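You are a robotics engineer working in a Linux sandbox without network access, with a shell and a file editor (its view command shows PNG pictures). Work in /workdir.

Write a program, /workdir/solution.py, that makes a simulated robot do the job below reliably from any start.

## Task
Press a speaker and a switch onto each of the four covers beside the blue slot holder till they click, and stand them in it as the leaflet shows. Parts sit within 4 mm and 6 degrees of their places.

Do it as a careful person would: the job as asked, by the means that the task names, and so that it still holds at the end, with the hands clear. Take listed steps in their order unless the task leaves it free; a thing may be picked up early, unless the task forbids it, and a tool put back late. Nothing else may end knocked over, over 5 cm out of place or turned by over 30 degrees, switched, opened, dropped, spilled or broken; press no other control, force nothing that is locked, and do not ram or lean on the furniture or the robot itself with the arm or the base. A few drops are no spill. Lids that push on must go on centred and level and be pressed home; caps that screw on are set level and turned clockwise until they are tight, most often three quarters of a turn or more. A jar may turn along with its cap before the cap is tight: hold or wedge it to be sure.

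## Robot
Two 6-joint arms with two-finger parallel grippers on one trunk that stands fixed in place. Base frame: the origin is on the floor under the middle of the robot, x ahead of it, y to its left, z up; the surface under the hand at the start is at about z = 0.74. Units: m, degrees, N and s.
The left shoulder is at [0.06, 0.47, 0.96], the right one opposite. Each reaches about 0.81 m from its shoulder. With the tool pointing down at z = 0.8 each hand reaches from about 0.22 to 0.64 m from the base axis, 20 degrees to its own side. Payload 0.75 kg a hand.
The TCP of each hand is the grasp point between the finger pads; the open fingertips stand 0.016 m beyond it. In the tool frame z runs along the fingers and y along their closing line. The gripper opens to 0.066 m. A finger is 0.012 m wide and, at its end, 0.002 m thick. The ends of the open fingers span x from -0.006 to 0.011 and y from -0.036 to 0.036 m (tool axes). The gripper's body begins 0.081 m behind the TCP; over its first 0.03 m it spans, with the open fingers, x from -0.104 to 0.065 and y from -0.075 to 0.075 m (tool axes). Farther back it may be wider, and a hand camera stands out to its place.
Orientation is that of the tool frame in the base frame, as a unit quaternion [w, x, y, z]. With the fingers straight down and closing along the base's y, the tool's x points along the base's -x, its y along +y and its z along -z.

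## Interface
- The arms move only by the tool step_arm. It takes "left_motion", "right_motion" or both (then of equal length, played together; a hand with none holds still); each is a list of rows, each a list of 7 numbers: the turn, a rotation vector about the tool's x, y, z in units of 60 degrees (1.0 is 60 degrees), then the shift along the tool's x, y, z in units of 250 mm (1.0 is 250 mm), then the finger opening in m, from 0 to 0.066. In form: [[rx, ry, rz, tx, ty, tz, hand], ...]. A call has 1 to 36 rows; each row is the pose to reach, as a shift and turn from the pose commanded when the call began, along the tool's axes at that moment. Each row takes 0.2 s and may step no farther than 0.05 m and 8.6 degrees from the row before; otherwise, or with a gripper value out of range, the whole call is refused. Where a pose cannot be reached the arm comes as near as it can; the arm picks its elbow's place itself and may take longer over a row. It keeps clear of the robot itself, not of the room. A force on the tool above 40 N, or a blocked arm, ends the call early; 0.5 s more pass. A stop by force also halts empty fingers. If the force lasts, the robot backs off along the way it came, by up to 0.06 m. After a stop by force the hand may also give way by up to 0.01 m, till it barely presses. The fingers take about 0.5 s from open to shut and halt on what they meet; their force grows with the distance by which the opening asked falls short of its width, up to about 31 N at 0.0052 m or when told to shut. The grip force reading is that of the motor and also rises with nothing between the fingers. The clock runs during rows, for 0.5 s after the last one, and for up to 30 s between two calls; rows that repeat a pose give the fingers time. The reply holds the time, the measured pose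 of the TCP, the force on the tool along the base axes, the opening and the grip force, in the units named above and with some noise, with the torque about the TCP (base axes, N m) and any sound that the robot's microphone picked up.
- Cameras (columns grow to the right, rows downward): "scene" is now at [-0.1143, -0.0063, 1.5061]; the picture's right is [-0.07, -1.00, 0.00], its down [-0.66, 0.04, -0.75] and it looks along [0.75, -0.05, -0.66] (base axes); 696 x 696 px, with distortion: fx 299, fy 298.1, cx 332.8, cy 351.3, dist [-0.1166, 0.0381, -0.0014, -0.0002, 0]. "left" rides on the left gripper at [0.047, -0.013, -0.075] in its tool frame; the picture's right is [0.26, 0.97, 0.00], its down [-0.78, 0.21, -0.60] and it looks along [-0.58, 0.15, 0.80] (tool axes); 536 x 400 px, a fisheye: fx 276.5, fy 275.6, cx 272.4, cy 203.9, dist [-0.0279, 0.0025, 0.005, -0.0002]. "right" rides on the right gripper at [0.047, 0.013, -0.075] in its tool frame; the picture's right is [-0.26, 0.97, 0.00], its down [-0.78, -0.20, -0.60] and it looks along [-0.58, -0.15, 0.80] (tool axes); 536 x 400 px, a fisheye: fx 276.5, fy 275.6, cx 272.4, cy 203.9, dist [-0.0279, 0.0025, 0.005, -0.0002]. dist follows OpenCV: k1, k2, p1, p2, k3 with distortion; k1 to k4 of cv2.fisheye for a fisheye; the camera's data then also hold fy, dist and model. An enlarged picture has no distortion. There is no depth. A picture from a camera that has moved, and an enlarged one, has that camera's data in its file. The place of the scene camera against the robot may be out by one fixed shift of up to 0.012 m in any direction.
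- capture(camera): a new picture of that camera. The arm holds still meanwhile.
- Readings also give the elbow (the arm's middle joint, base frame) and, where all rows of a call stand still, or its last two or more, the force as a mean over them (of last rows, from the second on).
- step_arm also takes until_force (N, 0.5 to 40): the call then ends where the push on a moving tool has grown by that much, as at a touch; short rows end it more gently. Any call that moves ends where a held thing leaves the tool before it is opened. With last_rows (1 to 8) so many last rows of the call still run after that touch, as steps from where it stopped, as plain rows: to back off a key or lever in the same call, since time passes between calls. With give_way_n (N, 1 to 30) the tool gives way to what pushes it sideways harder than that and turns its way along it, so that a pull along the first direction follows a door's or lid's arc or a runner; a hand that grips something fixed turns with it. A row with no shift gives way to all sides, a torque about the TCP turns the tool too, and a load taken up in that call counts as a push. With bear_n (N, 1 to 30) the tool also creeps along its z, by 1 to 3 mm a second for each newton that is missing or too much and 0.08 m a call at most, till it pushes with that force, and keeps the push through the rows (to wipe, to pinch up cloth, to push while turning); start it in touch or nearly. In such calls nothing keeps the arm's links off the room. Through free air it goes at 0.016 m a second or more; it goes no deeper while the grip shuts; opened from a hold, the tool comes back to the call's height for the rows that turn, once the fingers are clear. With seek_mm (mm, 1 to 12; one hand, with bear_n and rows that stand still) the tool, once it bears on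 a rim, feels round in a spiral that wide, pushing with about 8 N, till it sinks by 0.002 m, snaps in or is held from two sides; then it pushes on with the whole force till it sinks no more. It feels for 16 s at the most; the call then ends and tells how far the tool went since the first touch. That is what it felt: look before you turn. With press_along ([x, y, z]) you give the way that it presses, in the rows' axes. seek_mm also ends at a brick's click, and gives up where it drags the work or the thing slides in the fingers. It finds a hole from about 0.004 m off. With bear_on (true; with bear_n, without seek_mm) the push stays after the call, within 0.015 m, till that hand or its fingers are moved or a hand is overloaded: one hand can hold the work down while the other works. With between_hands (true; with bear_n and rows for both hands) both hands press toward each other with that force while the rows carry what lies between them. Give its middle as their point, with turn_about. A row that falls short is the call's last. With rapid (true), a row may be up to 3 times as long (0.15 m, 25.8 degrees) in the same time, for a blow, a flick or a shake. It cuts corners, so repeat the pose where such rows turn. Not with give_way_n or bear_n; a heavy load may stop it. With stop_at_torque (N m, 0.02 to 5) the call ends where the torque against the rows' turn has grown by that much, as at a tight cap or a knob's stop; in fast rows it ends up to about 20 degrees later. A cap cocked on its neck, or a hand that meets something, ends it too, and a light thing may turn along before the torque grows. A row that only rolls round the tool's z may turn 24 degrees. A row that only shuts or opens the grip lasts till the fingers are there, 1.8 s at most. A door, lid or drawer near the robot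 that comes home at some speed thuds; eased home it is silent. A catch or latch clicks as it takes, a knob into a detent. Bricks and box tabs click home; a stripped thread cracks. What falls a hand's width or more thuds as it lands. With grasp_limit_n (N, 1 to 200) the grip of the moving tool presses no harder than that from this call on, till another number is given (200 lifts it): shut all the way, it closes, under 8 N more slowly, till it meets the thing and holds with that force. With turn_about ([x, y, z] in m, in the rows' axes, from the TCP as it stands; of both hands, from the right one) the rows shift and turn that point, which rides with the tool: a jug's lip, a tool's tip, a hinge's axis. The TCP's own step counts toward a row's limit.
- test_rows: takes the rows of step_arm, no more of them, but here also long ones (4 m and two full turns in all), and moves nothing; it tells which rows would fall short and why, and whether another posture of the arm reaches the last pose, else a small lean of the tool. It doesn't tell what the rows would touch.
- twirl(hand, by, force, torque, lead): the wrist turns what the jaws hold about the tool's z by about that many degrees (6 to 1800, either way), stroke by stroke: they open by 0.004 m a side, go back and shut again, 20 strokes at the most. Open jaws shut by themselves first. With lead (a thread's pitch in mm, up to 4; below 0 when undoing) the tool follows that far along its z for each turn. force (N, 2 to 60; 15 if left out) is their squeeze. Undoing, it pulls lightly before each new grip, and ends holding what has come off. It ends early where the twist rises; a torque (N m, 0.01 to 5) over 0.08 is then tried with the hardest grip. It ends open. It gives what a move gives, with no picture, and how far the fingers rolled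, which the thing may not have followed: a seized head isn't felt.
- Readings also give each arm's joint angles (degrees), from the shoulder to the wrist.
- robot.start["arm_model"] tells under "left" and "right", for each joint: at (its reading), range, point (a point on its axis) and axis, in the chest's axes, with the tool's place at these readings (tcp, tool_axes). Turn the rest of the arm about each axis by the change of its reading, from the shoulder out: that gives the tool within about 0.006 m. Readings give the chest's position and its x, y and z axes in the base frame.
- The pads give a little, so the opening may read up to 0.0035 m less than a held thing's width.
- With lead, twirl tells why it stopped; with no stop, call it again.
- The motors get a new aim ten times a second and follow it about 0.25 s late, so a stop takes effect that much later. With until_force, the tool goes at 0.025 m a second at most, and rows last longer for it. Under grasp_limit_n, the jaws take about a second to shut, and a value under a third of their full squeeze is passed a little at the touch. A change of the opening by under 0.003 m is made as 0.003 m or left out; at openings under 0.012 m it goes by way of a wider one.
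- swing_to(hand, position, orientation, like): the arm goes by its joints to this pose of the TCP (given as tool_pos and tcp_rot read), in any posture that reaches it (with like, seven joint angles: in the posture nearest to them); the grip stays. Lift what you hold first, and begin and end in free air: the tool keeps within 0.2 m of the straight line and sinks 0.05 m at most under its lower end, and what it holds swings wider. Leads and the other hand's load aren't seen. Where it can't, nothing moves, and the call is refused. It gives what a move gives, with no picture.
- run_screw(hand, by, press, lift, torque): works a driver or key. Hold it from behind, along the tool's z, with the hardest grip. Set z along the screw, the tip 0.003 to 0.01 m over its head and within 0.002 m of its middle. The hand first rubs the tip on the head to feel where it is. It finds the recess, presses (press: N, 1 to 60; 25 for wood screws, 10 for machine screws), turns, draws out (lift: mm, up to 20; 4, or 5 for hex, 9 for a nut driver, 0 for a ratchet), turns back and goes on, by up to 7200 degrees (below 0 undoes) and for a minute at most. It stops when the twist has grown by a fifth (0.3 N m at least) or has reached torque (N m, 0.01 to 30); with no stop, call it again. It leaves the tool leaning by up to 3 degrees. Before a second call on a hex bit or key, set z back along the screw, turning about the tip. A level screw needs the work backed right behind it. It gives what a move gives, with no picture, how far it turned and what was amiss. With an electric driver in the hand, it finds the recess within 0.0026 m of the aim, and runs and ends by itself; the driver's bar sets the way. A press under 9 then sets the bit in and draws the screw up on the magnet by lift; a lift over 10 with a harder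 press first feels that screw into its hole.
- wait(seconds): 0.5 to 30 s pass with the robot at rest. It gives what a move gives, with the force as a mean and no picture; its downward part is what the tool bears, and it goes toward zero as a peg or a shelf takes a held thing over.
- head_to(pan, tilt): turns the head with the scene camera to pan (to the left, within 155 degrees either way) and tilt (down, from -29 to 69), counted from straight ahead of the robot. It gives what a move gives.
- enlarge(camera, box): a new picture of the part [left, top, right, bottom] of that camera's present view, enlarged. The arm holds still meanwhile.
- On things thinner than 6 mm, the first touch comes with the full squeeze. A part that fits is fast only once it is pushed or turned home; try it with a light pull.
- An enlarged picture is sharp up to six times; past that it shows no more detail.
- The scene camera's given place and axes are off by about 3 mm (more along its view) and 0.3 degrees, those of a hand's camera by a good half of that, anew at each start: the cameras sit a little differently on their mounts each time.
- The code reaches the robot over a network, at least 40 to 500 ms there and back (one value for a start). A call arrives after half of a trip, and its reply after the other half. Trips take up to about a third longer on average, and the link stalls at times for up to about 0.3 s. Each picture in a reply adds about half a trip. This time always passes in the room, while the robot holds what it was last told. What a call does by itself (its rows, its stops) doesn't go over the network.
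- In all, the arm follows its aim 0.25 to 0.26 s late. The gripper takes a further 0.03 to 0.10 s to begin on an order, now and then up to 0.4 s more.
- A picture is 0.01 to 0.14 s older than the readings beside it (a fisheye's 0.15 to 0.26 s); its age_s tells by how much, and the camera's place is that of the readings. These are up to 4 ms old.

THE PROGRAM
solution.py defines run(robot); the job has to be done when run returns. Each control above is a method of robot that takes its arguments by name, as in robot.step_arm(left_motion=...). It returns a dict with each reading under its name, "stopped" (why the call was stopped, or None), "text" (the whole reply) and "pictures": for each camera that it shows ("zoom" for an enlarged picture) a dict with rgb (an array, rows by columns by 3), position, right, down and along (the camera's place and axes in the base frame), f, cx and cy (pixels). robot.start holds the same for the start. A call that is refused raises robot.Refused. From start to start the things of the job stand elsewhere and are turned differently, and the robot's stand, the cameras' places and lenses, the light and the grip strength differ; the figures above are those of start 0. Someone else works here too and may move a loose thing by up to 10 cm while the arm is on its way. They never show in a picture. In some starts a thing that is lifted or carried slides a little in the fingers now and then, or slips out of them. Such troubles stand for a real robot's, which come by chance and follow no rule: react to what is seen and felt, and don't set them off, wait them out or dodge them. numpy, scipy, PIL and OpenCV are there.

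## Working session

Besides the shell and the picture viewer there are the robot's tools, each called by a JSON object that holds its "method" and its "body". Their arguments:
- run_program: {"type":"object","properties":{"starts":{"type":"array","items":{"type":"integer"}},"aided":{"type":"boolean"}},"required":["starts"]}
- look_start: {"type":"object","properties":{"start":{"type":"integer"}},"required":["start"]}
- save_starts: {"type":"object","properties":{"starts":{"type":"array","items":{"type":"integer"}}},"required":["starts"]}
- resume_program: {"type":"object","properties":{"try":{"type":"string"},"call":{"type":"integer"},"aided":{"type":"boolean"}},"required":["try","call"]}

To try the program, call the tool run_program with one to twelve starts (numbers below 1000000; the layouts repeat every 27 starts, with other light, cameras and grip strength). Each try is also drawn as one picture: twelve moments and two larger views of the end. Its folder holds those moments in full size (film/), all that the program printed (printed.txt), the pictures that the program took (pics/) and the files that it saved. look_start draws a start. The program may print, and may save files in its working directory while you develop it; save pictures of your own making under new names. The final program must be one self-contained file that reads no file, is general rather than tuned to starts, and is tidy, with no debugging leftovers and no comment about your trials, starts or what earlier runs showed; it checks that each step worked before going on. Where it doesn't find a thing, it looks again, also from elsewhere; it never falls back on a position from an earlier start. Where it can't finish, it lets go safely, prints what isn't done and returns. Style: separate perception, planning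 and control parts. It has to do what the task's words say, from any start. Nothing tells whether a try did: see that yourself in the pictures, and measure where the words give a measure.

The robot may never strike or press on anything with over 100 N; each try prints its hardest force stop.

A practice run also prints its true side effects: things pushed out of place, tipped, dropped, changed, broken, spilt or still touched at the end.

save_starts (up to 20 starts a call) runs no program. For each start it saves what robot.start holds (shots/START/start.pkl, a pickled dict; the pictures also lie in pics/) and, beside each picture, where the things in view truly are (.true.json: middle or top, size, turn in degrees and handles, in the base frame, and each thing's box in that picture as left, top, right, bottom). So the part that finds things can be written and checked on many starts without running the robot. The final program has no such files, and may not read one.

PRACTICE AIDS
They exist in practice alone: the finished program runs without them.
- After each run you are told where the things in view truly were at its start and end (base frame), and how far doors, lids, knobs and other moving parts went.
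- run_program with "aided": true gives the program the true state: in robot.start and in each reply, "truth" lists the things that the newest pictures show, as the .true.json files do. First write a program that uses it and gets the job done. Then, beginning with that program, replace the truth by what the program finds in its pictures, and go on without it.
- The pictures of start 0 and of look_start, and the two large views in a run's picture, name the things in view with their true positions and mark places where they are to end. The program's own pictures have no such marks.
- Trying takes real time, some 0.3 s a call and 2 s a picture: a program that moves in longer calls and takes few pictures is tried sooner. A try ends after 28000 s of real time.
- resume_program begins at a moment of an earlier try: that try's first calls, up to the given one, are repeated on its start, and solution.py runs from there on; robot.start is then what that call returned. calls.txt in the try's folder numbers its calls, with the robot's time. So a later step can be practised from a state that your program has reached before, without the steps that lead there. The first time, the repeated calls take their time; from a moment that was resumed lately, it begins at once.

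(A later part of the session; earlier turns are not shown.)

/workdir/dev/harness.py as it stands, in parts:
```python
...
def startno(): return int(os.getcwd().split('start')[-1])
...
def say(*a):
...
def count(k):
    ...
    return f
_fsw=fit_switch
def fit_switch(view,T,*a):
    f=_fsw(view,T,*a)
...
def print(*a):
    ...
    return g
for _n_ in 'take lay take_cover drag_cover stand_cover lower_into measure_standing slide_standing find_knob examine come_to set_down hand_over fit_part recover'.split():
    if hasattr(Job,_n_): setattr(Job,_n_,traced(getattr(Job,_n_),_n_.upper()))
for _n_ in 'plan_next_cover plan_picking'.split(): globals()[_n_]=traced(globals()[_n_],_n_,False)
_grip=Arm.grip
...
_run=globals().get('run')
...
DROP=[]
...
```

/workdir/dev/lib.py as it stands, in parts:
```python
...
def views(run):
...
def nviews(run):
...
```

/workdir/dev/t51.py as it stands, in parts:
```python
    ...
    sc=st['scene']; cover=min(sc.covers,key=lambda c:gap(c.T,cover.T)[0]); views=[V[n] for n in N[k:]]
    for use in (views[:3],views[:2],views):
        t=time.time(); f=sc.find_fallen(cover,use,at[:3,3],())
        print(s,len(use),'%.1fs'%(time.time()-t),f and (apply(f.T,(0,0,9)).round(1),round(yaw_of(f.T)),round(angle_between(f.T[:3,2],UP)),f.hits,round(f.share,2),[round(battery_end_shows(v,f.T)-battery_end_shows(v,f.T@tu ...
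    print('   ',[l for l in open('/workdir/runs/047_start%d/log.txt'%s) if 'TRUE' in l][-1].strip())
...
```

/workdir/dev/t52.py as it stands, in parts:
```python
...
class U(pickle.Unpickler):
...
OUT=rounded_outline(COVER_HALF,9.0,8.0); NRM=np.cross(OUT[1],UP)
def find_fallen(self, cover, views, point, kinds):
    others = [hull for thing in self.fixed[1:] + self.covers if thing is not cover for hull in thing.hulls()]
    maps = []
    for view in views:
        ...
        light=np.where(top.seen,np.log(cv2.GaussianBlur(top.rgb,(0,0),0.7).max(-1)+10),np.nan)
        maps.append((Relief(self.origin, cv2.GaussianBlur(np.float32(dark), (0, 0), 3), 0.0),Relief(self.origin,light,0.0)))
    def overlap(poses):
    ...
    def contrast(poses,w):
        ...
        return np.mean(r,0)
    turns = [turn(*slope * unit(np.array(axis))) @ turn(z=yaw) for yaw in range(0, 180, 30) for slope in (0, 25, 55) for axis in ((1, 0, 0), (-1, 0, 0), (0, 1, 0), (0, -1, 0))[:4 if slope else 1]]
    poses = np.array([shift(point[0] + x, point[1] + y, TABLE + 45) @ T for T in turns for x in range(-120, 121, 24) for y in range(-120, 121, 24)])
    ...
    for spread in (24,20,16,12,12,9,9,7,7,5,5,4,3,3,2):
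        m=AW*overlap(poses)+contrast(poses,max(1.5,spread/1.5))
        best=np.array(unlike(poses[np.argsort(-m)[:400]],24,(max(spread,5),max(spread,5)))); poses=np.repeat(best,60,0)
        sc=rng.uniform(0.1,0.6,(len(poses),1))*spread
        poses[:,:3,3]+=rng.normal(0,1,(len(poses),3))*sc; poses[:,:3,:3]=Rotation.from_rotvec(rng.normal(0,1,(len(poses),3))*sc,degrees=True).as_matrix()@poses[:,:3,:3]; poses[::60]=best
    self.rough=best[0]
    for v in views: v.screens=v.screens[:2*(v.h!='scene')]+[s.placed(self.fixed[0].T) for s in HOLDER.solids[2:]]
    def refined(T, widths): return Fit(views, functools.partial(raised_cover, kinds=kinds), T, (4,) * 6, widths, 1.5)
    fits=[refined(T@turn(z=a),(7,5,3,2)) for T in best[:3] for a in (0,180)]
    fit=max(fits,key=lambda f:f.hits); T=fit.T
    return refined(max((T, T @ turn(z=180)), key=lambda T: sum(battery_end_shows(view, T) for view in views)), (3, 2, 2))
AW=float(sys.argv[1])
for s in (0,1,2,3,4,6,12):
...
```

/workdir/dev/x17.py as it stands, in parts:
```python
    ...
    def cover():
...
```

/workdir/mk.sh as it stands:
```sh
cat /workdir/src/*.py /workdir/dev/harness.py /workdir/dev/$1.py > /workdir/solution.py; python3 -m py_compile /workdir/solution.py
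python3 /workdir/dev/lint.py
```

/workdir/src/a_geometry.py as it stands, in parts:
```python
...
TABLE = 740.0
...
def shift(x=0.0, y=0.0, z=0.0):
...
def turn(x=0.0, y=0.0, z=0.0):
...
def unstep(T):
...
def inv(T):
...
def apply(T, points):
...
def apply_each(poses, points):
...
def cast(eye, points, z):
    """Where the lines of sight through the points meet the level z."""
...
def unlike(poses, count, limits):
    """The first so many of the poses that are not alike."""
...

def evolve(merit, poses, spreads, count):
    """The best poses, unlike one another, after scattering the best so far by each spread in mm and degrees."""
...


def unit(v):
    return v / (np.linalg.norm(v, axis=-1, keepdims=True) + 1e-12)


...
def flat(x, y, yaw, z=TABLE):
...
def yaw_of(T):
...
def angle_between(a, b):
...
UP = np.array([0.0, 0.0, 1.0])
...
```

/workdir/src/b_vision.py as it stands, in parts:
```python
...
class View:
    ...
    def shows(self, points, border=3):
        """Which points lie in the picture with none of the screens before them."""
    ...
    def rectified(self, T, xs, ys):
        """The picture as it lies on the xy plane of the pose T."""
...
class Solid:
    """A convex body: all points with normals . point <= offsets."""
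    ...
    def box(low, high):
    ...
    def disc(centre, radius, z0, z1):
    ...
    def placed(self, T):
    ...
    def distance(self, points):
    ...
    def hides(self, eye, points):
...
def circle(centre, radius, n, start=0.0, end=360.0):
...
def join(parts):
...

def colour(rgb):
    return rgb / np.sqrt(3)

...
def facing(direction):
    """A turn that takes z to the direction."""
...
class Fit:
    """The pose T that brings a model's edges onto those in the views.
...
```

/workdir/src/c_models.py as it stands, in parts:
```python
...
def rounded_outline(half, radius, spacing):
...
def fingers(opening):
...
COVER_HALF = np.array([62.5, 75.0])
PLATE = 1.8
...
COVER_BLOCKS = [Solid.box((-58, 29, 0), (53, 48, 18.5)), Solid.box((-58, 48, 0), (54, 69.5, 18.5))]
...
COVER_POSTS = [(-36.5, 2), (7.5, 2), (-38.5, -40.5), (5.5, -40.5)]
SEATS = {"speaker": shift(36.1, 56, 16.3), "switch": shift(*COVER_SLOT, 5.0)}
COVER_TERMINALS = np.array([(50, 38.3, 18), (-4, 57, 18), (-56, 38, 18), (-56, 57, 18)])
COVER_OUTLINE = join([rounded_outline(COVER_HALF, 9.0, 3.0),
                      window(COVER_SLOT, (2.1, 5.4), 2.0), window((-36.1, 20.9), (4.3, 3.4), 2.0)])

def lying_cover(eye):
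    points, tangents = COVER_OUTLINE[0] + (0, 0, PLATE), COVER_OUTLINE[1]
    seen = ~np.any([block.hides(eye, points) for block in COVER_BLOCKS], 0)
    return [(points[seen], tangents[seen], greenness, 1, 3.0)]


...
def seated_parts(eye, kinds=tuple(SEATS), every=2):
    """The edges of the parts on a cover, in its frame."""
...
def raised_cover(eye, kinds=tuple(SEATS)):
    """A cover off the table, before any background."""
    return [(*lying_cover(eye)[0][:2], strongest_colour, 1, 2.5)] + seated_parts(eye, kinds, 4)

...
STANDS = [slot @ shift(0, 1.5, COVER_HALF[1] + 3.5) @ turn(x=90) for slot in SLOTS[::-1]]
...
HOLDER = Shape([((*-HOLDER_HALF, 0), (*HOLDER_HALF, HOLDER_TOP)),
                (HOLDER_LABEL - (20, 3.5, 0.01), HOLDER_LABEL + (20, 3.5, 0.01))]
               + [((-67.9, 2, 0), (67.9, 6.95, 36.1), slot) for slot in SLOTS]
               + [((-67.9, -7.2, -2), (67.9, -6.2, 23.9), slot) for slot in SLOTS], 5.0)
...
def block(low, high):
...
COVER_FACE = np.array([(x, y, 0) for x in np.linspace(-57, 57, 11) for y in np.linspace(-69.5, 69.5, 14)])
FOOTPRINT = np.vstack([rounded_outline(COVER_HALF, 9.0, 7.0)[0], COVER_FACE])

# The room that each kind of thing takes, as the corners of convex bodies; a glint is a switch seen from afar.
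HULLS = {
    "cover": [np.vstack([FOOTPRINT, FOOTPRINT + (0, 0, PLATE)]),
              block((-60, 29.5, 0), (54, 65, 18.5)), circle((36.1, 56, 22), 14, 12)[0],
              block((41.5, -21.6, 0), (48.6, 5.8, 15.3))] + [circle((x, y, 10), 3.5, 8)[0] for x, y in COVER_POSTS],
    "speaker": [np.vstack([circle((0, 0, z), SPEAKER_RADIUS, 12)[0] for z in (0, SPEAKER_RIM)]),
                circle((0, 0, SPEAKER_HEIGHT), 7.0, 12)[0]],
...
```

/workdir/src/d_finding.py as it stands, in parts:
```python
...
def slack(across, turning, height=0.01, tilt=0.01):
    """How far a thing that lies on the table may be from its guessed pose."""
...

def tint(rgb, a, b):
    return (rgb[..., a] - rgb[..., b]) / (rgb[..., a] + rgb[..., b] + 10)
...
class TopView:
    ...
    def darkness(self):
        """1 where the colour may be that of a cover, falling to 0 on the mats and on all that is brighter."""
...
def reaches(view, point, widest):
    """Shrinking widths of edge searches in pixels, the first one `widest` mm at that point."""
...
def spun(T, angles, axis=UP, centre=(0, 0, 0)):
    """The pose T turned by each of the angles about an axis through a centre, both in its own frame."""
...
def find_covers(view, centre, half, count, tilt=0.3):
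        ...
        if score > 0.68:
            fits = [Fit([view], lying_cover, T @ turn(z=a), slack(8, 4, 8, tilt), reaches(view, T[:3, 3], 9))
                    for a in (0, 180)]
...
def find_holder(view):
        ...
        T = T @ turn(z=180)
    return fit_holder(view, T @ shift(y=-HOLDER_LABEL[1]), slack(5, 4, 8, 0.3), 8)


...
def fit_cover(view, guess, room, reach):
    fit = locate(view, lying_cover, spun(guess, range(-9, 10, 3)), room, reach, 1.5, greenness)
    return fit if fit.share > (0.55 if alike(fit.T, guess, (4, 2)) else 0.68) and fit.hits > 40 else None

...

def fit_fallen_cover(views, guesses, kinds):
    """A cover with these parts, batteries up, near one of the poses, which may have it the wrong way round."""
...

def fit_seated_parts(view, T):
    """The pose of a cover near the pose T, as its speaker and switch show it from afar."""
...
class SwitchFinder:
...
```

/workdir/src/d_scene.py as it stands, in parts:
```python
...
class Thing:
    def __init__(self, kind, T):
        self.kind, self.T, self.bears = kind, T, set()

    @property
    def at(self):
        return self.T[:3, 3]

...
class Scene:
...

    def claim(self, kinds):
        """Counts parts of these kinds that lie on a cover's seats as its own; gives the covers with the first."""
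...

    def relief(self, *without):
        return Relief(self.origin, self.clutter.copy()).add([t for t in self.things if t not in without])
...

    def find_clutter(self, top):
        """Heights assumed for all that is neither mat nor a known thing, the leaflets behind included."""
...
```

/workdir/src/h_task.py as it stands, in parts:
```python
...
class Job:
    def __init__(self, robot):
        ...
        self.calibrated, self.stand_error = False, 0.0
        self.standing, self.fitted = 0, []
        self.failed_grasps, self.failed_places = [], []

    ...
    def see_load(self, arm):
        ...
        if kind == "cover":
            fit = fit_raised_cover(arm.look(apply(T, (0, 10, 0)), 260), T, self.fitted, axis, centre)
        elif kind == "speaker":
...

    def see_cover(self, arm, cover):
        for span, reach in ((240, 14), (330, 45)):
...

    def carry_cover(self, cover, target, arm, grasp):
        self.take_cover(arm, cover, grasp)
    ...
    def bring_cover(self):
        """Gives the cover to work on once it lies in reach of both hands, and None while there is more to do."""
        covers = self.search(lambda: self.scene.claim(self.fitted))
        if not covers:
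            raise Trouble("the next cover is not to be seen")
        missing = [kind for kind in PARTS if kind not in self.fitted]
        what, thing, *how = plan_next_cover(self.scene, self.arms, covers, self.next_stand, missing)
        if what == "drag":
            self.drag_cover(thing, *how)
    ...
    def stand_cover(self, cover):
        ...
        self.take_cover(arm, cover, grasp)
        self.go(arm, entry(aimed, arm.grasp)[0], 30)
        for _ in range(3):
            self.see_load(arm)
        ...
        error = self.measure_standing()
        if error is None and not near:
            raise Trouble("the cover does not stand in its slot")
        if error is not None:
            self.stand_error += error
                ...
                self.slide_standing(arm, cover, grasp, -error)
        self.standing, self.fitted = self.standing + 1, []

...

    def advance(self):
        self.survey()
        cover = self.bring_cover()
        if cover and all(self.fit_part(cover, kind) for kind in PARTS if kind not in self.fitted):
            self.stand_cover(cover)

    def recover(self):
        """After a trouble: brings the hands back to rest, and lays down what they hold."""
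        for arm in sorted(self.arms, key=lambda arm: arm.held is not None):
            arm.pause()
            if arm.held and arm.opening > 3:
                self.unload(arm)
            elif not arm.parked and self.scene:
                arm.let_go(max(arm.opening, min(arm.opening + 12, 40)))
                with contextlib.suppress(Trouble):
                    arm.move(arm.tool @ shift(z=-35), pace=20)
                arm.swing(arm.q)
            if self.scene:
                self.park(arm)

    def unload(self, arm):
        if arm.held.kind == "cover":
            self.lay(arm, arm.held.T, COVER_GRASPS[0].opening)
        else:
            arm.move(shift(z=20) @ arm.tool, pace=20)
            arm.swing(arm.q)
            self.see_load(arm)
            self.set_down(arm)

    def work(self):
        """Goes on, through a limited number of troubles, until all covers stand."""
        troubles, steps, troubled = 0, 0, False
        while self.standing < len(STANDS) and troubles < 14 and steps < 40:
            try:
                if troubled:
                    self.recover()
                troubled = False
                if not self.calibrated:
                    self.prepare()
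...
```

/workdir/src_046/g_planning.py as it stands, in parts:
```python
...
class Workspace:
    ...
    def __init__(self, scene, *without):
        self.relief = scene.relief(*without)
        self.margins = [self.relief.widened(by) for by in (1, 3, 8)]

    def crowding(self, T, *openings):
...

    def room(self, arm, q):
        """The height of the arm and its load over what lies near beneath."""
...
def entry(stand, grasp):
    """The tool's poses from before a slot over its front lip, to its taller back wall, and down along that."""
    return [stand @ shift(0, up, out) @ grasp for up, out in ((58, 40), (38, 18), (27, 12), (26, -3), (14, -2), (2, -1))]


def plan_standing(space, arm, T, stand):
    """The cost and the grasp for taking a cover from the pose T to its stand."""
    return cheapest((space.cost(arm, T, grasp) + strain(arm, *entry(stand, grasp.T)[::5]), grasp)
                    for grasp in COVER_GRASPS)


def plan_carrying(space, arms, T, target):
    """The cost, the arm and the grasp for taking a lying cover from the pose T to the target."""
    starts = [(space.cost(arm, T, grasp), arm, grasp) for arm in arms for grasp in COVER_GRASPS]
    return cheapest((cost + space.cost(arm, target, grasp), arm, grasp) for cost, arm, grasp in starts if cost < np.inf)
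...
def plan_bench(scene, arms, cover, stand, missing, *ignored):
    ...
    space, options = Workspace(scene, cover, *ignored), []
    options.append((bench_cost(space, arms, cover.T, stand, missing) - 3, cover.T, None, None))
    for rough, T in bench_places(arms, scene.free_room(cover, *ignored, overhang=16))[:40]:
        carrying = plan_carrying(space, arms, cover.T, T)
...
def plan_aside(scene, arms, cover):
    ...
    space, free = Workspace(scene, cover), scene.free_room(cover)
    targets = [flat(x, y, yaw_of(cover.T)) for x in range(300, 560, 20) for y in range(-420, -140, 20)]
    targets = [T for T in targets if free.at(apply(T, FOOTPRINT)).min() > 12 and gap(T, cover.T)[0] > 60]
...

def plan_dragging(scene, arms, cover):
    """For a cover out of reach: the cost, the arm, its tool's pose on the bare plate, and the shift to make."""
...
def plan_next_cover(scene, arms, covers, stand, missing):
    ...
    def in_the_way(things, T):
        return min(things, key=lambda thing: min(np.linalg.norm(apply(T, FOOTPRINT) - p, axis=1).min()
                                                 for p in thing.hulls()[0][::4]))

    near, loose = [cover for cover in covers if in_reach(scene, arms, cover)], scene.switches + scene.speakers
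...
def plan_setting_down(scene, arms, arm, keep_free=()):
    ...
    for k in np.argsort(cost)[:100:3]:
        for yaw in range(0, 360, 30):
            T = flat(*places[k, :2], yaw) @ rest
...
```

View /tmp/m.png

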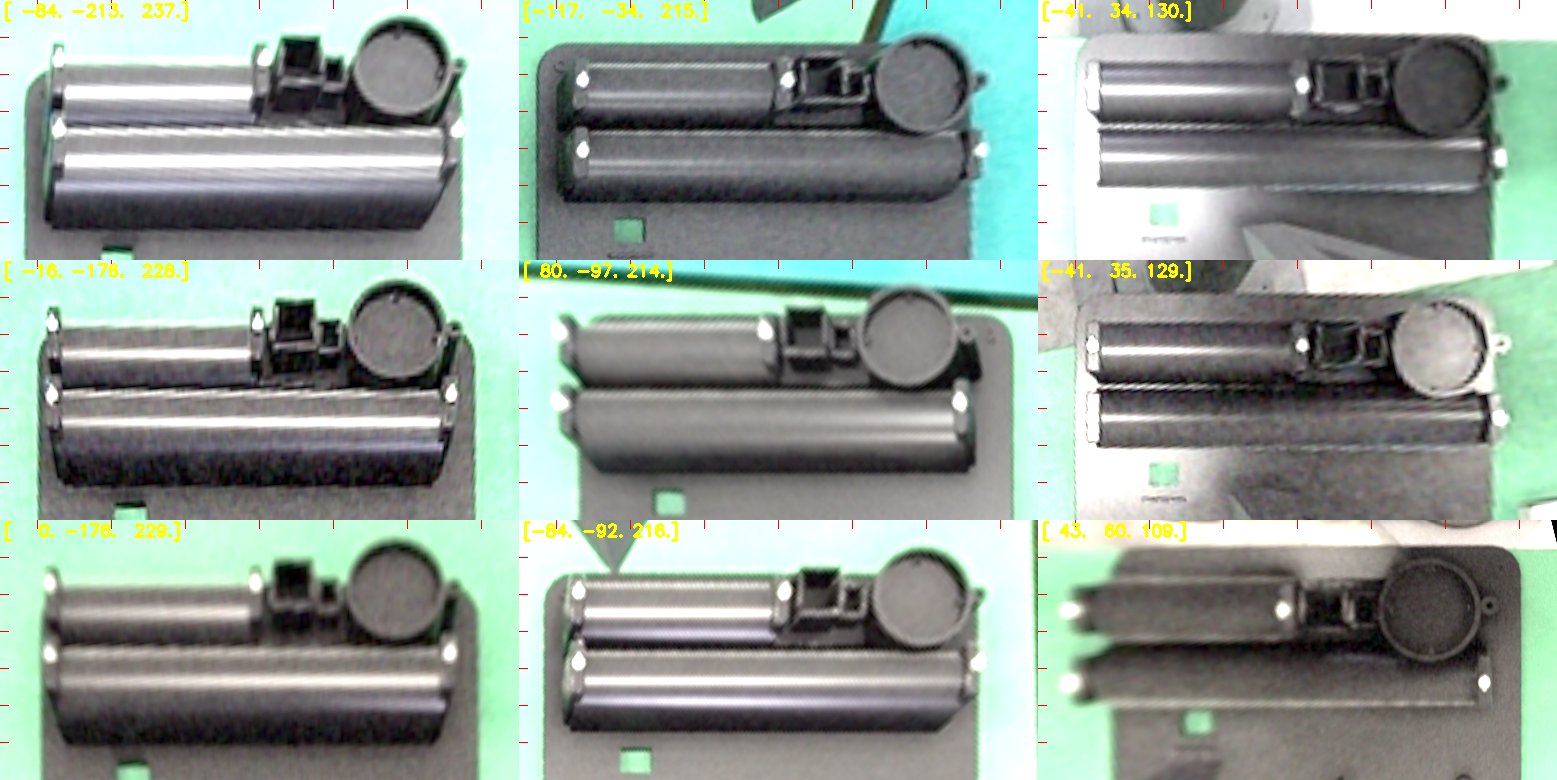

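```bash
cd /workdir && cat > dev/t54.py <<'E'
exec(open('/workdir/dev/lib.py').read())
G=np.array([(52,38.3,19),(-1,57,19),(-56,38,19),(-56,57,19)],float); obs=[[] for g in G]
for r in glob.glob('/workdir/runs/047_start*'):
    for v in nviews(r.split('/')[-1]).values():
        if v.h!='scene' and v.fits and v.fits[-1][0]=='lying_cover':
            T=v.fits[-1][1]; e=apply(inv(T),v.eye)
            if np.linalg.norm(e)>300 or abs(T[2,3]-740)>2: continue
            for k,g in enumerate(G):
                if not v.shows(apply(T,g[None]),20)[0]: continue
                P=T@shift(*g)@facing(g-e); a=np.arange(-4,4.01,.2); im=v.rectified(P,a,a).min(-1); im=cv2.GaussianBlur(im,(0,0),2)
                if im.max()>2.2*np.median(im) and np.median(im)<70:
                    w=np.maximum(im-(im.max()+np.median(im))/2,0); c=np.array([(w*a[None]).sum(),(w*a[:,None]).sum(),0])/w.sum()
                    obs[k].append((e,apply(inv(T)@P,c),np.sqrt((w>0).sum()*.04/np.pi),im.max(),np.median(im)))
for o in obs:
    E_=np.array([x[0] for x in o]);P=np.array([x[1] for x in o])
    for _ in range(3):
        c=crossing(E_,P); d=np.linalg.norm(np.cross(c-E_,unit(P-E_)),axis=1); k=d<2.5*np.median(d); E_,P=E_[k],P[k]
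    print(len(o),c,np.median(d),np.percentile([x[2:] for x in o],[10,50,90],axis=0).T.round(1).tolist())
E
python3 dev/t54.py
```

```text
75 [49.89 37.59 20.06] 0.21711679891891877 [[1.2, 1.4, 1.6], [100.8, 139.2, 194.0], [18.3, 34.2, 55.5]]
97 [-1.01 56.05 20.07] 0.19044631982645624 [[1.2, 1.4, 1.6], [88.8, 127.2, 180.0], [16.9, 27.9, 45.1]]
73 [-54.93  37.68  20.14] 0.15510094169447308 [[1.2, 1.4, 1.5], [116.7, 154.3, 230.0], [26.4, 41.2, 65.5]]
69 [-54.88  56.12  20.2 ] 0.1971615193134267 [[1.2, 1.4, 1.5], [115.3, 156.1, 227.0], [31.5, 50.9, 66.6]]
```

```bash
cd /workdir && python3 - <<'E'
s=open('dev/t52.py').read()
s=s.replace("def find_fallen(","""DOTS=np.array([(49.9,37.6,20.1),(-1.0,56.1,20.1),(-54.9,37.6,20.1),(-54.9,56.1,20.1)])
def palest(rgb): return rgb.min(-1,keepdims=True)
def dots_(eye):
    ring=circle((0,0,0),1.4,10); F=[shift(*d)@facing(eye-d) for d in DOTS]
    return [(*join([(apply(f,ring[0]),ring[1]@f[:3,:3].T) for f in F]),palest,-1,5.0)]
def model(eye): return raised_cover(eye,())+dots_(eye)
def find_fallen(""")
s=s.replace("        maps.append((","        pale=np.log(cv2.GaussianBlur(top.rgb,(0,0),0.7).min(-1)+10); SP.append(np.clip(cv2.morphologyEx(pale,cv2.MORPH_TOPHAT,disc(4))-0.15,0,0.5)*2*top.seen*(cv2.erode(np.float32(top.darkness()>.5),disc(1))*0+cv2.blur(np.float32(top.darkness()),(11,11))))\n        maps.append((")
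s=s.replace("    maps = []","    maps = []; SP=[]")
s=s.replace("        m=AW*overlap(poses)+contrast(poses,max(1.5,spread/1.5))","""        w=max(1.5,spread/1.5); P=apply_each(poses,DOTS)
        m=AW*overlap(poses)+contrast(poses,w)+DW*np.mean([Relief(self.origin,cv2.GaussianBlur(cv2.dilate(np.float32(sp),disc(int(w*.8))),(0,0),w/2),0.).at(cast(v.eye,P,self.LEVEL)).mean(1) for v,sp in zip(views,SP)],0)
        if spread in (12,7): pass""")
s=s.replace("; poses[::60]=best","; poses[::60]=best; poses[1::60]=best@turn(z=180)").replace("range(0, 180, 30)","range(0, 360, 30)")
s=s.replace("functools.partial(raised_cover, kinds=kinds)","model").replace("AW=float(sys.argv[1])","AW=float(sys.argv[1]); DW=float(sys.argv[2])")
s=s.replace("for T in best[:3] for a in (0,180)]","for T in best[:4] for a in (0,)]").replace("    return refined(max((T,","    return fit\n    return refined(max((T,")
open('dev/t55.py','w').write(s)
E
python3 dev/t55.py 0.7 0.7
```

```text
[373. -69. 749.] 90.00 0 [0.74, 0.759]
   0 3 2.6s [370. -70. 748.] 90 0 | [369. -70. 750.] 90 1 553 0.86
   0 5 5.5s [370. -70. 748.] 90 0 | [369. -70. 749.] 90 1 911 0.88
[567. -41. 771.] 31.00 20 [0.74, 0.803]
   1 3 2.6s [563. -41. 771.] 30 21 | [562. -41. 772.] 31 20 328 0.52
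   1 5 5.7s [563. -40. 771.] 30 20 | [562. -41. 772.] 31 20 465 0.46
[471. 116. 779.] 0.00 30 [0.74, 0.819]
   2 3 2.5s [471. 118. 779.] 0 31 | [470. 117. 780.] 0 29 399 0.64
   2 5 5.4s [471. 118. 778.] 0 29 | [471. 117. 780.] 0 29 602 0.61
[668. 205. 775.] -95.00 21 [0.74, 0.811]
   3 3 2.5s [667. 205. 776.] -95 21 | [668. 204. 773.] -95 21 304 0.56
   3 5 5.7s [668. 206. 775.] -96 21 | [668. 206. 773.] -95 21 436 0.48
[509.  90. 799.] -90.00 21 [0.763, 0.834]
   4 3 2.6s [511.  90. 797.] -89 23 | [511.  91. 796.] -90 21 276 0.57
   4 5 5.6s [511.  91. 797.] -90 21 | [512.  92. 796.] -90 21 427 0.53
[503.  23. 770.] 74.00 18 [0.742, 0.797]
   6 3 2.5s [504.  21. 769.] 73 17 | [503.  21. 771.] 73 17 334 0.52
   6 5 5.8s [504.  21. 768.] 73 17 | [503.  21. 771.] 73 17 500 0.46
[659.  25. 774.] -11.00 24 [0.74, 0.808]
   12 3 2.7s [664.  27. 772.] -10 24 | [658.  25. 775.] -12 23 274 0.48
   12 5 5.6s [660.  26. 773.] -12 24 | [659.  26. 774.] -12 23 440 0.47
```

```bash
cd /workdir && cat > dev/ed.py <<'E'
def edit(p):
    global s,path
    path='/workdir/'+p; s=open(path).read()
def rep(a,b):
    global s
    assert s.count(a)==1,(a,s.count(a)); s=s.replace(a,b); open(path,'w').write(s)
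def between(a,b,new):
    global s
    assert s.count(a)==1,(a,s.count(a)); i=s.index(a); j=s.index(b,i+1) if b else len(s); s=s[:i]+new+s[j:]; open(path,'w').write(s)
E
python3 - <<'E'
exec(open('/workdir/dev/ed.py').read())
edit('src/a_geometry.py')
between("def evolve(","def unit(v)",'''def scattered(poses, spread, count, chance):
    """So many poses round each of these, up to about `spread` mm and degrees from it."""
    poses = np.repeat(poses, count, 0)
    shifts, turns = chance.normal(size=(2, len(poses), 3)) * chance.uniform(0.1, 0.6, (len(poses), 1)) * spread
    poses[:, :3, 3] += shifts
    poses[:, :3, :3] = Rotation.from_rotvec(turns, degrees=True).as_matrix() @ poses[:, :3, :3]
    return poses


''')
edit('src/b_vision.py')
rep('''def colour(rgb):''','''def weakest_colour(rgb):
    return rgb.min(-1, keepdims=True)


def colour(rgb):''')
edit('src/c_models.py')
rep("COVER_TERMINALS = np.array([(50, 38.3, 18), (-4, 57, 18), (-56, 38, 18), (-56, 57, 18)])","COVER_TERMINALS = np.array([(49.9, 37.6, 20.1), (-1.0, 56.1, 20.1), (-54.9, 37.6, 20.1), (-54.9, 56.1, 20.1)])")
rep('''def lying_cover(eye):
    points, tangents = COVER_OUTLINE[0] + (0, 0, PLATE), COVER_OUTLINE[1]
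    seen = ~np.any([block.hides(eye, points) for block in COVER_BLOCKS], 0)
    return [(points[seen], tangents[seen], greenness, 1, 3.0)]
''','''def plate(eye):
    points, tangents = COVER_OUTLINE[0] + (0, 0, PLATE), COVER_OUTLINE[1]
    seen = ~np.any([block.hides(eye, points) for block in COVER_BLOCKS], 0)
    return points[seen], tangents[seen]


def terminals(eye):
    """The bright beads at the batteries' ends."""
    points, tangents = (apply(facing(eye - COVER_TERMINALS.mean(0)), ring) for ring in circle((0, 0, 0), 1.4, 8))
    return [(*join([(points + bead, tangents) for bead in COVER_TERMINALS]), weakest_colour, -1, 5.0)]


def distant_cover(eye):
    return [(*plate(eye), greenness, 1, 3.0)]


def lying_cover(eye):
    return distant_cover(eye) + terminals(eye)
''')
rep("    return [(*lying_cover(eye)[0][:2], strongest_colour, 1, 2.5)] + seated_parts(eye, kinds, 4)","    return [(*plate(eye), strongest_colour, 1, 2.5)] + terminals(eye) + seated_parts(eye, kinds, 4)")
edit('src/d_finding.py')
between("def fit_fallen_cover(","def fit_seated_parts(","")
rep("Fit([view], lying_cover, T @ turn(z=a)","Fit([view], distant_cover, T @ turn(z=a)")
rep('''    fit = locate(view, lying_cover, spun(guess, range(-9, 10, 3)), room, reach, 1.5, greenness)
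''','''    rough = locate(view, distant_cover, spun(guess, range(-9, 10, 3)), room, reach, 1.5, greenness).T
    fit = Fit([view], lying_cover, rough, room, reaches(view, rough[:3, 3], 2))
''')
edit('src/d_scene.py')
between("    def find_fallen(","    def find_clutter(",'')
s+='''class Clues:
    """What one picture tells of a cover at any pose: a dark area with a border round it and four bright beads."""
    BORDER = rounded_outline(COVER_HALF, 9.0, 8.0)

    def __init__(self, scene, view, known):
        top, self.scene, self.eye = scene.from_above([view]), scene, view.eye
        taken = scene.painted(cast(view.eye, hull, scene.LEVEL) for cover in known for hull in cover.hulls())
        dark, rgb = np.float32(top.darkness()), np.log(cv2.GaussianBlur(top.rgb, (0, 0), 0.7) + 10)
        area = np.minimum((2 * dark - 1) * (top.seen & scene.table), 1 - cv2.dilate(taken, disc(3)))
        spots = np.clip(2 * cv2.morphologyEx(rgb.min(-1), cv2.MORPH_TOPHAT, disc(4)) - 0.3, 0, 1)
        self.area, self.spots = cv2.GaussianBlur(area, (0, 0), 3), spots * top.seen * cv2.blur(dark, (11, 11))
        self.light = np.where(top.seen, rgb.max(-1), np.nan)

    def merit(self, poses, blur):
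        def shown(layer, points):
            return Relief(self.scene.origin, layer, 0.0).at(cast(self.eye, apply_each(poses, points), self.scene.LEVEL))

        outward = blur * np.cross(self.BORDER[1], UP)
        rise = np.nan_to_num(shown(self.light, self.BORDER[0] + outward) - shown(self.light, self.BORDER[0] - outward))
        border = 0.6 * np.clip(rise / 0.5, 0, 1) + 0.4 * np.clip(np.abs(rise) / 0.12, 0, 1)
        spots = cv2.GaussianBlur(cv2.dilate(self.spots, disc(int(0.8 * blur))), (0, 0), blur / 2)
        turned = (unit(self.eye - poses[:, :3, 3]) * poses[:, :3, 2]).sum(1)
        area = np.abs(turned) * shown(self.area, COVER_FACE).mean(1)
        return border.mean(1) + 0.7 * (area + (turned > 0) * shown(spots, COVER_TERMINALS).mean(1))


def find_fallen_cover(scene, cover, views, point, kinds):
    """Finds where a cover with these parts has come to lie round the point, at whatever slope."""
    clues = [Clues(scene, view, [c for c in scene.fixed[1:] + scene.covers if c is not cover]) for view in views]
    slopes = [(0, 0)] + [(slope * x, slope * y) for slope in (25, 55) for x, y in ((1, 0), (-1, 0), (0, 1), (0, -1))]
    poses = np.array([flat(point[0] + x, point[1] + y, 0, TABLE + 45) @ turn(*slope) @ turn(z=yaw) for slope in slopes
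                      for yaw in range(0, 360, 30) for x in range(-120, 121, 24) for y in range(-120, 121, 24)])
    chance = np.random.default_rng(0)
    for spread in (24, 20, 16, 12, 12, 9, 9, 7, 7, 5, 5, 4, 3, 3, 2):
        height = apply_each(poses, Clues.BORDER[0])[..., 2].min(1) - TABLE
        merit = np.mean([clue.merit(poses, max(1.5, spread / 1.5)) for clue in clues], 0)
        merit -= np.maximum(0, np.abs(height - 22) - 22) / 140
        best = np.array(unlike(poses[np.argsort(-merit)[:400]], 24, (max(spread, 5),) * 2))
        poses = np.vstack([best, best @ turn(z=180), scattered(best, spread, 58, chance)])
    for view in views:
        view.screens += [solid.placed(scene.fixed[0].T) for solid in HOLDER.solids[2:]]
    model = functools.partial(raised_cover, kinds=kinds)
    fit = max((Fit(views, model, T, (4,) * 6, (7, 5, 3, 2), 1.5) for T in best[:4]), key=lambda fit: fit.hits)
    return fit if fit.share > 0.33 and fit.hits > 60 else None


'''
open(path,'w').write(s)
edit('dev/t51.py')
rep("sc.find_fallen(cover,","find_fallen_cover(sc,cover,"); rep("(views[:3],views[:2],views)","(views[:1],views[:2],views[:3])"); rep(",[round(battery_end_shows(v,f.T)-battery_end_shows(v,f.T@turn(z=180)),1) for v in use]","")
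E
cat > dev/t56.py <<'E'
exec(open('/workdir/dev/lib.py').read())
R=[]
for r in sorted(glob.glob('/workdir/runs/04[47]_start*')):
    V=nviews(r.split('/')[-1]); k=sorted(n for n in V if V[n].h=='scene')[3]; Z=[]
    for v in V.values():
        if v.h!='scene' and v.fits and v.fits[-1][0]=='lying_cover' and v.call>k:
            _,T,g=v.fits[-1]; room=slack(3,1.5,1.2,.3); a=Fit([v],distant_cover,T,room,(3,2)); f=fit_cover(v,g,room,14)
            if f is None: print(r[-10:],v.call,'none',round(a.share,2)); continue
            Z.append((T[2,3]-740,f.T[2,3]-740,a.share,f.share,*[np.linalg.norm((apply(f.T,S[:3,3])-apply(T,S[:3,3]))[:2]) for S in SEATS.values()],f.hits-a.hits))
    Z=np.array(Z); R.append(Z); print(r[-10:],len(Z),'sd z',Z[:,:2].std(0),'mean',Z.mean(0),'max',Z[:,4:6].max(0),'min share',Z[:,2:4].min(0))
E
python3 dev/t51.py > /tmp/o1 & python3 dev/t56.py; wait; cat /tmp/o1
```

```text
044_start0 15 sd z [1.04 1.07] mean [-0.69 -0.74  0.93  0.94  0.08  0.06 18.73] max [0.3  0.14] min share [0.77 0.81]
044_start2 8 sd z [0.4  0.39] mean [-0.26 -0.3   0.95  0.95  0.06  0.04 12.75] max [0.18 0.15] min share [0.87 0.88]
044_start4 10 sd z [0.41 0.39] mean [ 0.01 -0.02  0.95  0.96  0.07  0.05 19.6 ] max [0.15 0.12] min share [0.84 0.88]
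044_start7 10 sd z [0.25 0.21] mean [-0.2  -0.23  0.96  0.96  0.08  0.04 24.8 ] max [0.16 0.1 ] min share [0.86 0.87]
047_start0 3 sd z [0.31 0.31] mean [-0.27 -0.34  0.95  0.95  0.1   0.06 29.33] max [0.16 0.12] min share [0.87 0.91]
047_start1 6 sd z [0.42 0.45] mean [ 0.2   0.15  0.93  0.93  0.1   0.06 29.67] max [0.18 0.12] min share [0.83 0.85]
47_start12 3 sd z [0.43 0.43] mean [-0.08 -0.13  0.97  0.97  0.04  0.02 30.67] max [0.09 0.05] min share [0.94 0.94]
047_start2 9 sd z [0.41 0.39] mean [-0.29 -0.39  0.91  0.9   0.15  0.13 27.89] max [0.4  0.37] min share [0.78 0.81]
047_start3 3 sd z [0.24 0.34] mean [-0.91 -1.13  0.86  0.9   0.15  0.12 32.  ] max [0.22 0.2 ] min share [0.79 0.84]
047_start4 6 sd z [0.31 0.36] mean [ 0.11  0.08  0.88  0.9   0.1   0.05 31.67] max [0.16 0.14] min share [0.78 0.83]
047_start5 3 sd z [0.21 0.24] mean [-0.34 -0.39  0.96  0.97  0.06  0.04 32.33] max [0.1  0.07] min share [0.93 0.95]
047_start6 3 sd z [0.38 0.37] mean [-0.82 -0.86  0.91  0.92  0.03  0.02 30.  ] max [0.05 0.03] min share [0.86 0.86]
047_start8 6 sd z [0.52 0.51] mean [-0.56 -0.6   0.92  0.92  0.12  0.07 30.33] max [0.26 0.24] min share [0.86 0.87]
047_start9 3 sd z [0.36 0.4 ] mean [ 0.04  0.01  0.96  0.96  0.05  0.03 31.  ] max [0.05 0.03] min share [0.91 0.92]
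0 1 1.8s (array([366.6, -69.4, 752. ]), 90, 0, 199, np.float64(0.93))
0 2 3.6s (array([367.5, -70.5, 751.2]), 90, 1, 341, np.float64(0.81))
0 3 7.8s (array([369. , -70.1, 750.1]), 90, 1, 539, np.float64(0.87))
    [87 131s]      TRUE bare safe cover [373. -69. 749.] 90.00 0 [0.74, 0.759]
1 1 1.6s (array([555.6, -40.4, 779.2]), 31, 19, 120, np.float64(0.55))
1 2 2.9s (array([563.5, -41. , 771. ]), 31, 20, 205, np.float64(0.48))
1 3 4.8s (array([562.6, -41.3, 771.7]), 31, 20, 302, np.float64(0.5))
    [152 280s]      TRUE bare safe cover [567. -41. 771.] 31.00 20 [0.74, 0.803]
2 1 1.6s (array([466.8, 117.5, 785.1]), 0, 30, 140, np.float64(0.64))
2 2 2.9s (array([470.7, 116.2, 780.3]), 0, 29, 260, np.float64(0.61))
2 3 4.8s (array([470.3, 116.6, 780. ]), 0, 29, 387, np.float64(0.65))
    [175 276s]      TRUE bare safe cover [471. 116. 779.] 0.00 30 [0.74, 0.819]
3 1 1.6s (array([664.5, 204.4, 777. ]), -95, 21, 93, np.float64(0.53))
3 2 2.9s (array([668.5, 205.4, 773.5]), -95, 21, 223, np.float64(0.64))
3 3 4.7s (array([667.7, 204.5, 773.1]), -95, 21, 291, np.float64(0.56))
    [83 123s]      TRUE bare safe cover [668. 205. 775.] -95.00 21 [0.74, 0.811]
4 1 1.5s (array([513.6,  91.7, 799.9]), -87, 8, 100, np.float64(0.55))
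4 2 2.8s (array([514.6,  92.7, 791.5]), -90, 23, 183, np.float64(0.53))
4 3 5.1s (array([510.9,  91.3, 796.3]), -90, 21, 251, np.float64(0.54))
    [133 207s]      TRUE bare safe cover [509.  90. 799.] -90.00 21 [0.763, 0.834]
6 1 1.6s (array([499.5,  20.5, 775. ]), 73, 17, 97, np.float64(0.46))
6 2 2.9s (array([503.4,  21.4, 771. ]), 73, 17, 188, np.float64(0.46))
6 3 4.5s (array([502.9,  21.1, 771. ]), 73, 17, 316, np.float64(0.51))
    [86 145s]      TRUE bare safe cover [503.  23. 770.] 74.00 18 [0.742, 0.797]
12 1 1.5s (array([641.9,  24.2, 790.5]), -12, 24, 92, np.float64(0.53))
12 2 2.8s (array([660.5,  26.4, 773.8]), -12, 23, 197, np.float64(0.52))
12 3 4.5s (array([656.8,  25.5, 776.4]), -12, 23, 261, np.float64(0.48))
    [85 144s]      TRUE bare safe cover [659.  25. 774.] -11.00 24 [0.74, 0.808]
```

```bash
cd /workdir && python3 - <<'E'
exec(open('/workdir/dev/ed.py').read())
edit('src/c_models.py')
rep('''def distant_cover(eye):
    return [(*plate(eye), greenness, 1, 3.0)]


def lying_cover(eye):
    return distant_cover(eye) + terminals(eye)
''','''def lying_cover(eye):
    return [(*plate(eye), greenness, 1, 3.0)]
''')
rep('''    "cover": [np.vstack([FOOTPRINT, FOOTPRINT + (0, 0, PLATE)]),
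              block((-60, 29.5, 0), (54, 65, 18.5)), circle((36.1, 56, 22), 14, 12)[0],
              block((41.5, -21.6, 0), (48.6, 5.8, 15.3))] + [circle((x, y, 10), 3.5, 8)[0] for x, y in COVER_POSTS],
''','''    "cover": [np.vstack([tile, tile + (0, 0, PLATE)]) for tile in PLATE_TILES]
    + [block((-60, 29.5, 0), (54, 65, 18.5)), circle((36.1, 56, 22), 14, 12)[0],
       block((41.5, -21.6, 0), (48.6, 5.8, 15.3))] + [circle((x, y, 10), 3.5, 8)[0] for x, y in COVER_POSTS],
''')
rep('''COVER_FACE])
''','''COVER_FACE])
PLATE_TILES = [FOOTPRINT[(np.abs(FOOTPRINT - (x, y, 0)) < (27, 31, 1)).all(1)]
               for x in (-42, 0, 42) for y in (-50, 0, 50)]
''')
edit('src/d_finding.py')
rep("distant_cover, T @","lying_cover, T @")
between("    rough = locate(view, distant_cover","    return fit if fit.share > (0.55",'''    fit = locate(view, lying_cover, spun(guess, range(-9, 10, 3)), room, reach, 1.5, greenness)
''')
rep('''def tint(''','''def slope(T):
    return angle_between(T[:3, 2], UP)


def lies_flat(T):
    return slope(T) < 2.5 and T[2, 3] < TABLE + 5


def tint(''')
rep('''def fit_seated_parts(''','''def fit_fallen_cover(views, guesses, kinds, play):
    """A cover with these parts near one of the guessed poses, at whatever slope."""
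    model = functools.partial(raised_cover, kinds=kinds)
    fit = max((Fit(views, model, T, (3,) * 6, (8, 5, 3, 2), play) for T in guesses), key=lambda fit: fit.hits)
    return fit if fit.share > 0.33 and fit.hits > 45 else None


def fit_seated_parts(''')
edit('src/d_scene.py')
between("    model = functools.partial(raised_cover",None,"    return fit_fallen_cover(views, best[:4], kinds, 1.5)\n\n\n")
rep("slopes = [(0, 0)] + [(slope * x, slope * y) for slope in (25, 55) for x, y in ((1, 0), (-1, 0), (0, 1), (0, -1))]","tilts = [(0, 0)] + [(by * x, by * y) for by in (25, 60) for x, y in ((1, 0), (-1, 0), (0, 1), (0, -1))]")
rep("@ turn(*slope) @ turn(z=yaw) for slope in slopes","@ turn(*tilted) @ turn(z=yaw) for tilted in tilts")
rep("self.kind, self.T, self.bears = kind, T, set()","self.kind, self.T = kind, T")
between("    def claim(self","    def relief(self",'''    def claim(self, last, kinds):
        """Lists the cover that lies nearest to the place `last`; parts of these kinds on its seats count as its own."""
        near = sorted((cover for cover in self.covers if np.linalg.norm((cover.at - last)[:2]) < 115),
                      key=lambda cover: np.linalg.norm(cover.at - last))[:1]
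        for kind, cover in itertools.product(kinds, near):
            self.parts(kind)[:] = [part for part in self.parts(kind)
                                   if np.linalg.norm(apply(inv(cover.T @ SEATS[kind]), part.at)[:2]) > 14]
        return near

''')
edit('src/g_planning.py')
rep('''    def room(self, arm, q):''','''    def cover_cost(self, arm, T, grasp):
        """The same for a cover, which may also have fallen on other things."""
        if lies_flat(T):
            return self.cost(arm, T, grasp)
        poses = [T @ shift(z=back) @ grasp.T for back in (20, 0, HOVER + 20)]
        cost = grasp.cost + strain(arm, *poses, shift(z=HOVER) @ poses[0], shift(z=HOVER) @ poses[1])
        return cost if cost == np.inf else cost + self.crowding(poses[0], grasp.opening)

    def room(self, arm, q):''')
rep('''    return [stand @ shift(0, up, out) @ grasp for up, out in ((58, 40), (38, 18), (27, 12), (26, -3), (14, -2), (2, -1))]
''','''    steps = ((48, 40), (38, 18), (27, 12), (26, -3), (14, -2), (2, -1))
    return [stand @ shift(0, up, out) @ grasp for up, out in steps]


def raising(holder, grasp):
    """The tool's poses between which a cover is raised from nearly flat to upright, low in front of the holder."""
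    return [holder @ shift(0, -145, 70) @ turn(x=20) @ grasp, entry(holder @ STANDS[-1], grasp)[0]]
''')
rep('''    return cheapest((space.cost(arm, T, grasp) + strain(arm, *entry(stand, grasp.T)[::5]), grasp)
                    for grasp in COVER_GRASPS)
''','''    starts = [(space.cover_cost(arm, T, grasp), grasp) for grasp in COVER_GRASPS]
    return cheapest((cost + strain(arm, *raising(space.holder, grasp.T), *entry(stand, grasp.T)[::5]), grasp)
                    for cost, grasp in starts if cost < np.inf)
''')
rep('''        self.relief = scene.relief(*without)
        self.margins = [self.relief.widened(by) for by in (1, 3, 8)]
''','''        self.holder, relief = scene.fixed[0].T, scene.relief(*without)
        self.margins = [relief.widened(by) for by in (1, 3, 8)]
''')
rep("starts = [(space.cost(arm, T, grasp), arm, grasp) for arm","starts = [(space.cover_cost(arm, T, grasp), arm, grasp) for arm")
rep('''    options.append((bench_cost(space, arms, cover.T, stand, missing) - 3, cover.T, None, None))
''','''    if lies_flat(cover.T):
        options.append((bench_cost(space, arms, cover.T, stand, missing) - 3, cover.T, None, None))
''')
rep('''        return min(things, key=lambda thing: min(np.linalg.norm(apply(T, FOOTPRINT) - p, axis=1).min()
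                                                 for p in thing.hulls()[0][::4]))
''','''        room = Solid.box((*-COVER_HALF, -30), (*COVER_HALF, 30)).placed(T)
        return min(things, key=lambda thing: room.distance(np.vstack(thing.hulls())).min())
''')
rep('''def plan_dragging(''','''def plan_rescue(scene, arms, cover, stand, missing):
    """The pose, the arm and the grasp for laying a fallen cover flat."""
    plan = plan_bench(scene, arms, cover, stand, missing) or plan_aside(scene, arms, cover)
    if plan is None:
        raise Trouble("the fallen cover is out of reach")
    return plan[1:]


def plan_dragging(''')
rep("    targets = [flat(x, y, yaw_of(cover.T)) for x in range(300, 560, 20) for y in range(-420, -140, 20)]","    targets = [flat(x, y, yaw_of(cover.T)) for x in range(300, 560, 20) for y in range(-420, -40, 20)]")
edit('src/h_task.py')
rep('''        self.standing, self.fitted = 0, []
''','''        self.standing, self.current, self.fitted = 0, None, []
        self.fallen, self.rescues_left = None, 0
''')
rep("T, self.fitted, axis, centre)","T, self.parts_on(arm.held), axis, centre)")
between("    def see_cover(self","    def carry_cover(",'''    def parts_on(self, cover):
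        return self.fitted if cover is self.current else []

    def see_cover(self, arm, cover):
        for span, reach in ((240, 14), (330, 45)):
            view = arm.look(cover.at, span)
            if not lies_flat(cover.T):
                fit = fit_fallen_cover([view], [cover.T], self.parts_on(cover), 0.0)
                found = fit and fit.T
            else:
                fit = fit_cover(view, cover.T, slack(3, 1.5, 1.2, 0.3), reach)
                found = fit and flat(*fit.T[:2, 3], yaw_of(fit.T), fit.T[2, 3])
            if fit:
                cover.T = found
                return
        raise Trouble("a cover is not where it was")

    def take_cover(self, arm, cover, grasp):
        self.park(self.other(arm))
        arm.asked_opening = grasp.opening
        self.go(arm, cover.T @ shift(z=HOVER + 20) @ grasp.T)
        arm.move(cover.T @ shift(z=25) @ grasp.T, pace=25)
        self.see_cover(arm, cover)
        arm.approach(cover.T @ grasp.T, 2.5, 1.5, way=-cover.T[:3, 2], cant=0)
        self.take(arm, cover, grasp, 200)
        if not lies_flat(cover.T):
            arm.move(shift(*20 * cover.T[:3, 2]) @ arm.tool, pace=20)
        if not self.see_load(arm):
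            raise Trouble("the cover does not lie in the fingers as it should")

''')
rep('''        covers = self.search(lambda: self.scene.claim(self.fitted))
        if not covers:
            raise Trouble("the next cover is not to be seen")
        missing = [kind for kind in PARTS if kind not in self.fitted]
        what, thing, *how = plan_next_cover(self.scene, self.arms, covers, self.next_stand, missing)
''','''        scene = self.scene
        covers = self.search(lambda: scene.claim(self.current.at, self.fitted) if self.fitted else scene.covers)
        if not covers:
            raise Trouble("the next cover is not to be seen")
        self.current = covers[0] if self.fitted else None
        what, thing, *how = plan_next_cover(scene, self.arms, covers, self.next_stand, self.missing)
''')
rep('''    @property
    def next_stand(self):
''','''    def see_fallen(self, cover):
        """Looks from the head, and then from up to three more sides, how a cover has fallen."""
        point, kinds = cover.at * (1, 1, 0) + (0, 0, TABLE + 35), self.parts_on(cover)
        fit = find_fallen_cover(self.scene, cover, [self.head.look(point, 450)], point, kinds)
        point = fit.T[:3, 3] if fit else point
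        views = [self.head.look(point, 320)]
        near, far = sorted(self.arms, key=lambda arm: np.linalg.norm(point - arm.shoulder))
        for arm, roll, lean in ((near, 0, 20), (near, 70, 30), (far, 0, 25)):
            q = plan_far_look(arm, point, roll, lean)
            if q is not None:
                self.park(self.other(arm))
                arm.asked_opening = OPEN
                self.go(arm, q)
                views.append(arm.look(point, 320))
        fit = find_fallen_cover(self.scene, cover, views, point, kinds)
        if fit is None:
            raise Trouble("the fallen cover is not to be seen")
        cover.T = fit.T

    def rescue(self, cover):
        """Brings a cover that has left the fingers to lie flat again, or on to its slot if it is complete."""
        self.see_fallen(cover)
        complete = cover is self.current and not self.missing
        if lies_flat(cover.T):
            return
        if complete and plan_standing(Workspace(self.scene, cover), self.left, cover.T, self.next_stand):
            self.stand_cover(cover)
        else:
            self.carry_cover(cover, *plan_rescue(self.scene, self.arms, cover, self.next_stand, self.missing))

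    @property
    def missing(self):
        return [kind for kind in PARTS if kind not in self.fitted]

    @property
    def next_stand(self):
''')
rep('''        self.go(arm, entry(aimed, arm.grasp)[0], 30)
''','''        way = raising(self.holder, arm.grasp)[int(slope(cover.T) > 45):]
        self.go(arm, way[0], 35)
        arm.move(*way[1:], entry(aimed, arm.grasp)[0], pace=30)
''')
rep('''        if error is None and not near:
''','''        if error is None and not near:
            self.lose(cover)
''')
rep("self.standing, self.fitted = self.standing + 1, []","self.standing, self.current, self.fitted = self.standing + 1, None, []")
between("    def advance(self","    def unload(self",'''    def advance(self):
        if self.rescues_left:
            self.rescues_left -= 1
            self.rescue(self.fallen)
            self.rescues_left = 0
            return
        self.survey()
        cover = self.bring_cover()
        if cover:
            self.current = cover
            if all(self.fit_part(cover, kind) for kind in self.missing):
                self.stand_cover(cover)

    def lose(self, cover):
        self.fallen, self.rescues_left = cover, 3

    def recover(self):
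        """After a trouble: brings the hands back to rest, and lays down what they hold."""
        for arm in sorted(self.arms, key=lambda arm: arm.held is not None):
            arm.pause()
            if arm.held and arm.opening > 3:
                self.unload(arm)
            elif not arm.parked and self.scene:
                self.withdraw(arm)
            if self.scene:
                self.park(arm)

    def withdraw(self, arm):
        """Opens an empty hand and draws it back; a cover that it has lost is noted where it left the fingers."""
        if arm.held and arm.held.kind == "cover":
            arm.held.T = shift(z=TABLE - apply(arm.load, FOOTPRINT)[:, 2].min()) @ arm.load
            self.lose(arm.held)
        arm.let_go(max(arm.opening, min(arm.opening + 12, 40)))
        with contextlib.suppress(Trouble):
            arm.move(arm.tool @ shift(z=-35), pace=20)
        arm.swing(arm.q)

''')
edit('dev/harness.py')
rep("for _n_ in 'take lay ","for _n_ in 'rescue take lay ")
rep("for _n_ in 'plan_next_cover plan_picking'","for _n_ in 'plan_next_cover plan_picking plan_rescue'")
rep("_fsw=fit_switch\n",'''_ffc=fit_fallen_cover
def fit_fallen_cover(views,G,*a):
    f=_ffc(views,G,*a); T=f.T if f else G[0]
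    say('   fit',[v.call for v in views],'fallen',*((float(f.share),f.hits) if f else ['NONE']),apply(T,(0,0,9)).round(),'yaw %d slope %d'%(yaw_of(T),slope(T)),'off',unstep(inv(G[0])@T).round(1))
    for v in views: VIEWS[v.call]['fits'].append(('raised_cover',T,G[0]))
    return f
_fsw=fit_switch
''')
E
cat > dev/x39.py <<'E'
# bare covers, each dropped once somewhere on its way
LIMIT.update(troubles=9,time=900)
rng=np.random.default_rng(startno()+100)
_rc=raised_cover
def raised_cover(eye,kinds=()): return _rc(eye,())
def fp(self,cover,kind): self.fitted.append(kind); return True
Job.fit_part=fp
def ms(self): self.park(self.left); near(self.left.robot,self.next_stand[:3,3]); return 0.0
Job.measure_standing=ms
_sc=Job.stand_cover; DONE=set()
def sc(self,cover):
    if self.standing not in DONE:
        DONE.add(self.standing); phase=rng.choice(3,p=(.3,.45,.25)); fr=rng.uniform(.3,1); skip=[1+(phase if phase<2 else rng.integers(2,6))]
        def when(s,path):
            if skip[0]<0 or skip[0]==0: skip[0]=-1; return fr
            skip[0]-=1
        DROP[:]=[when]
    return _sc(self,cover)
Job.stand_cover=sc
def experiment(robot): _run(robot)
E
sh mk.sh x39
```

```text
no attribute part size 1059
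no attribute self LEVEL 1111
no attribute self CLUTTER 1202
no attribute scene LEVEL 1213
no attribute part shape 1060
no attribute self LEVEL 1200
```

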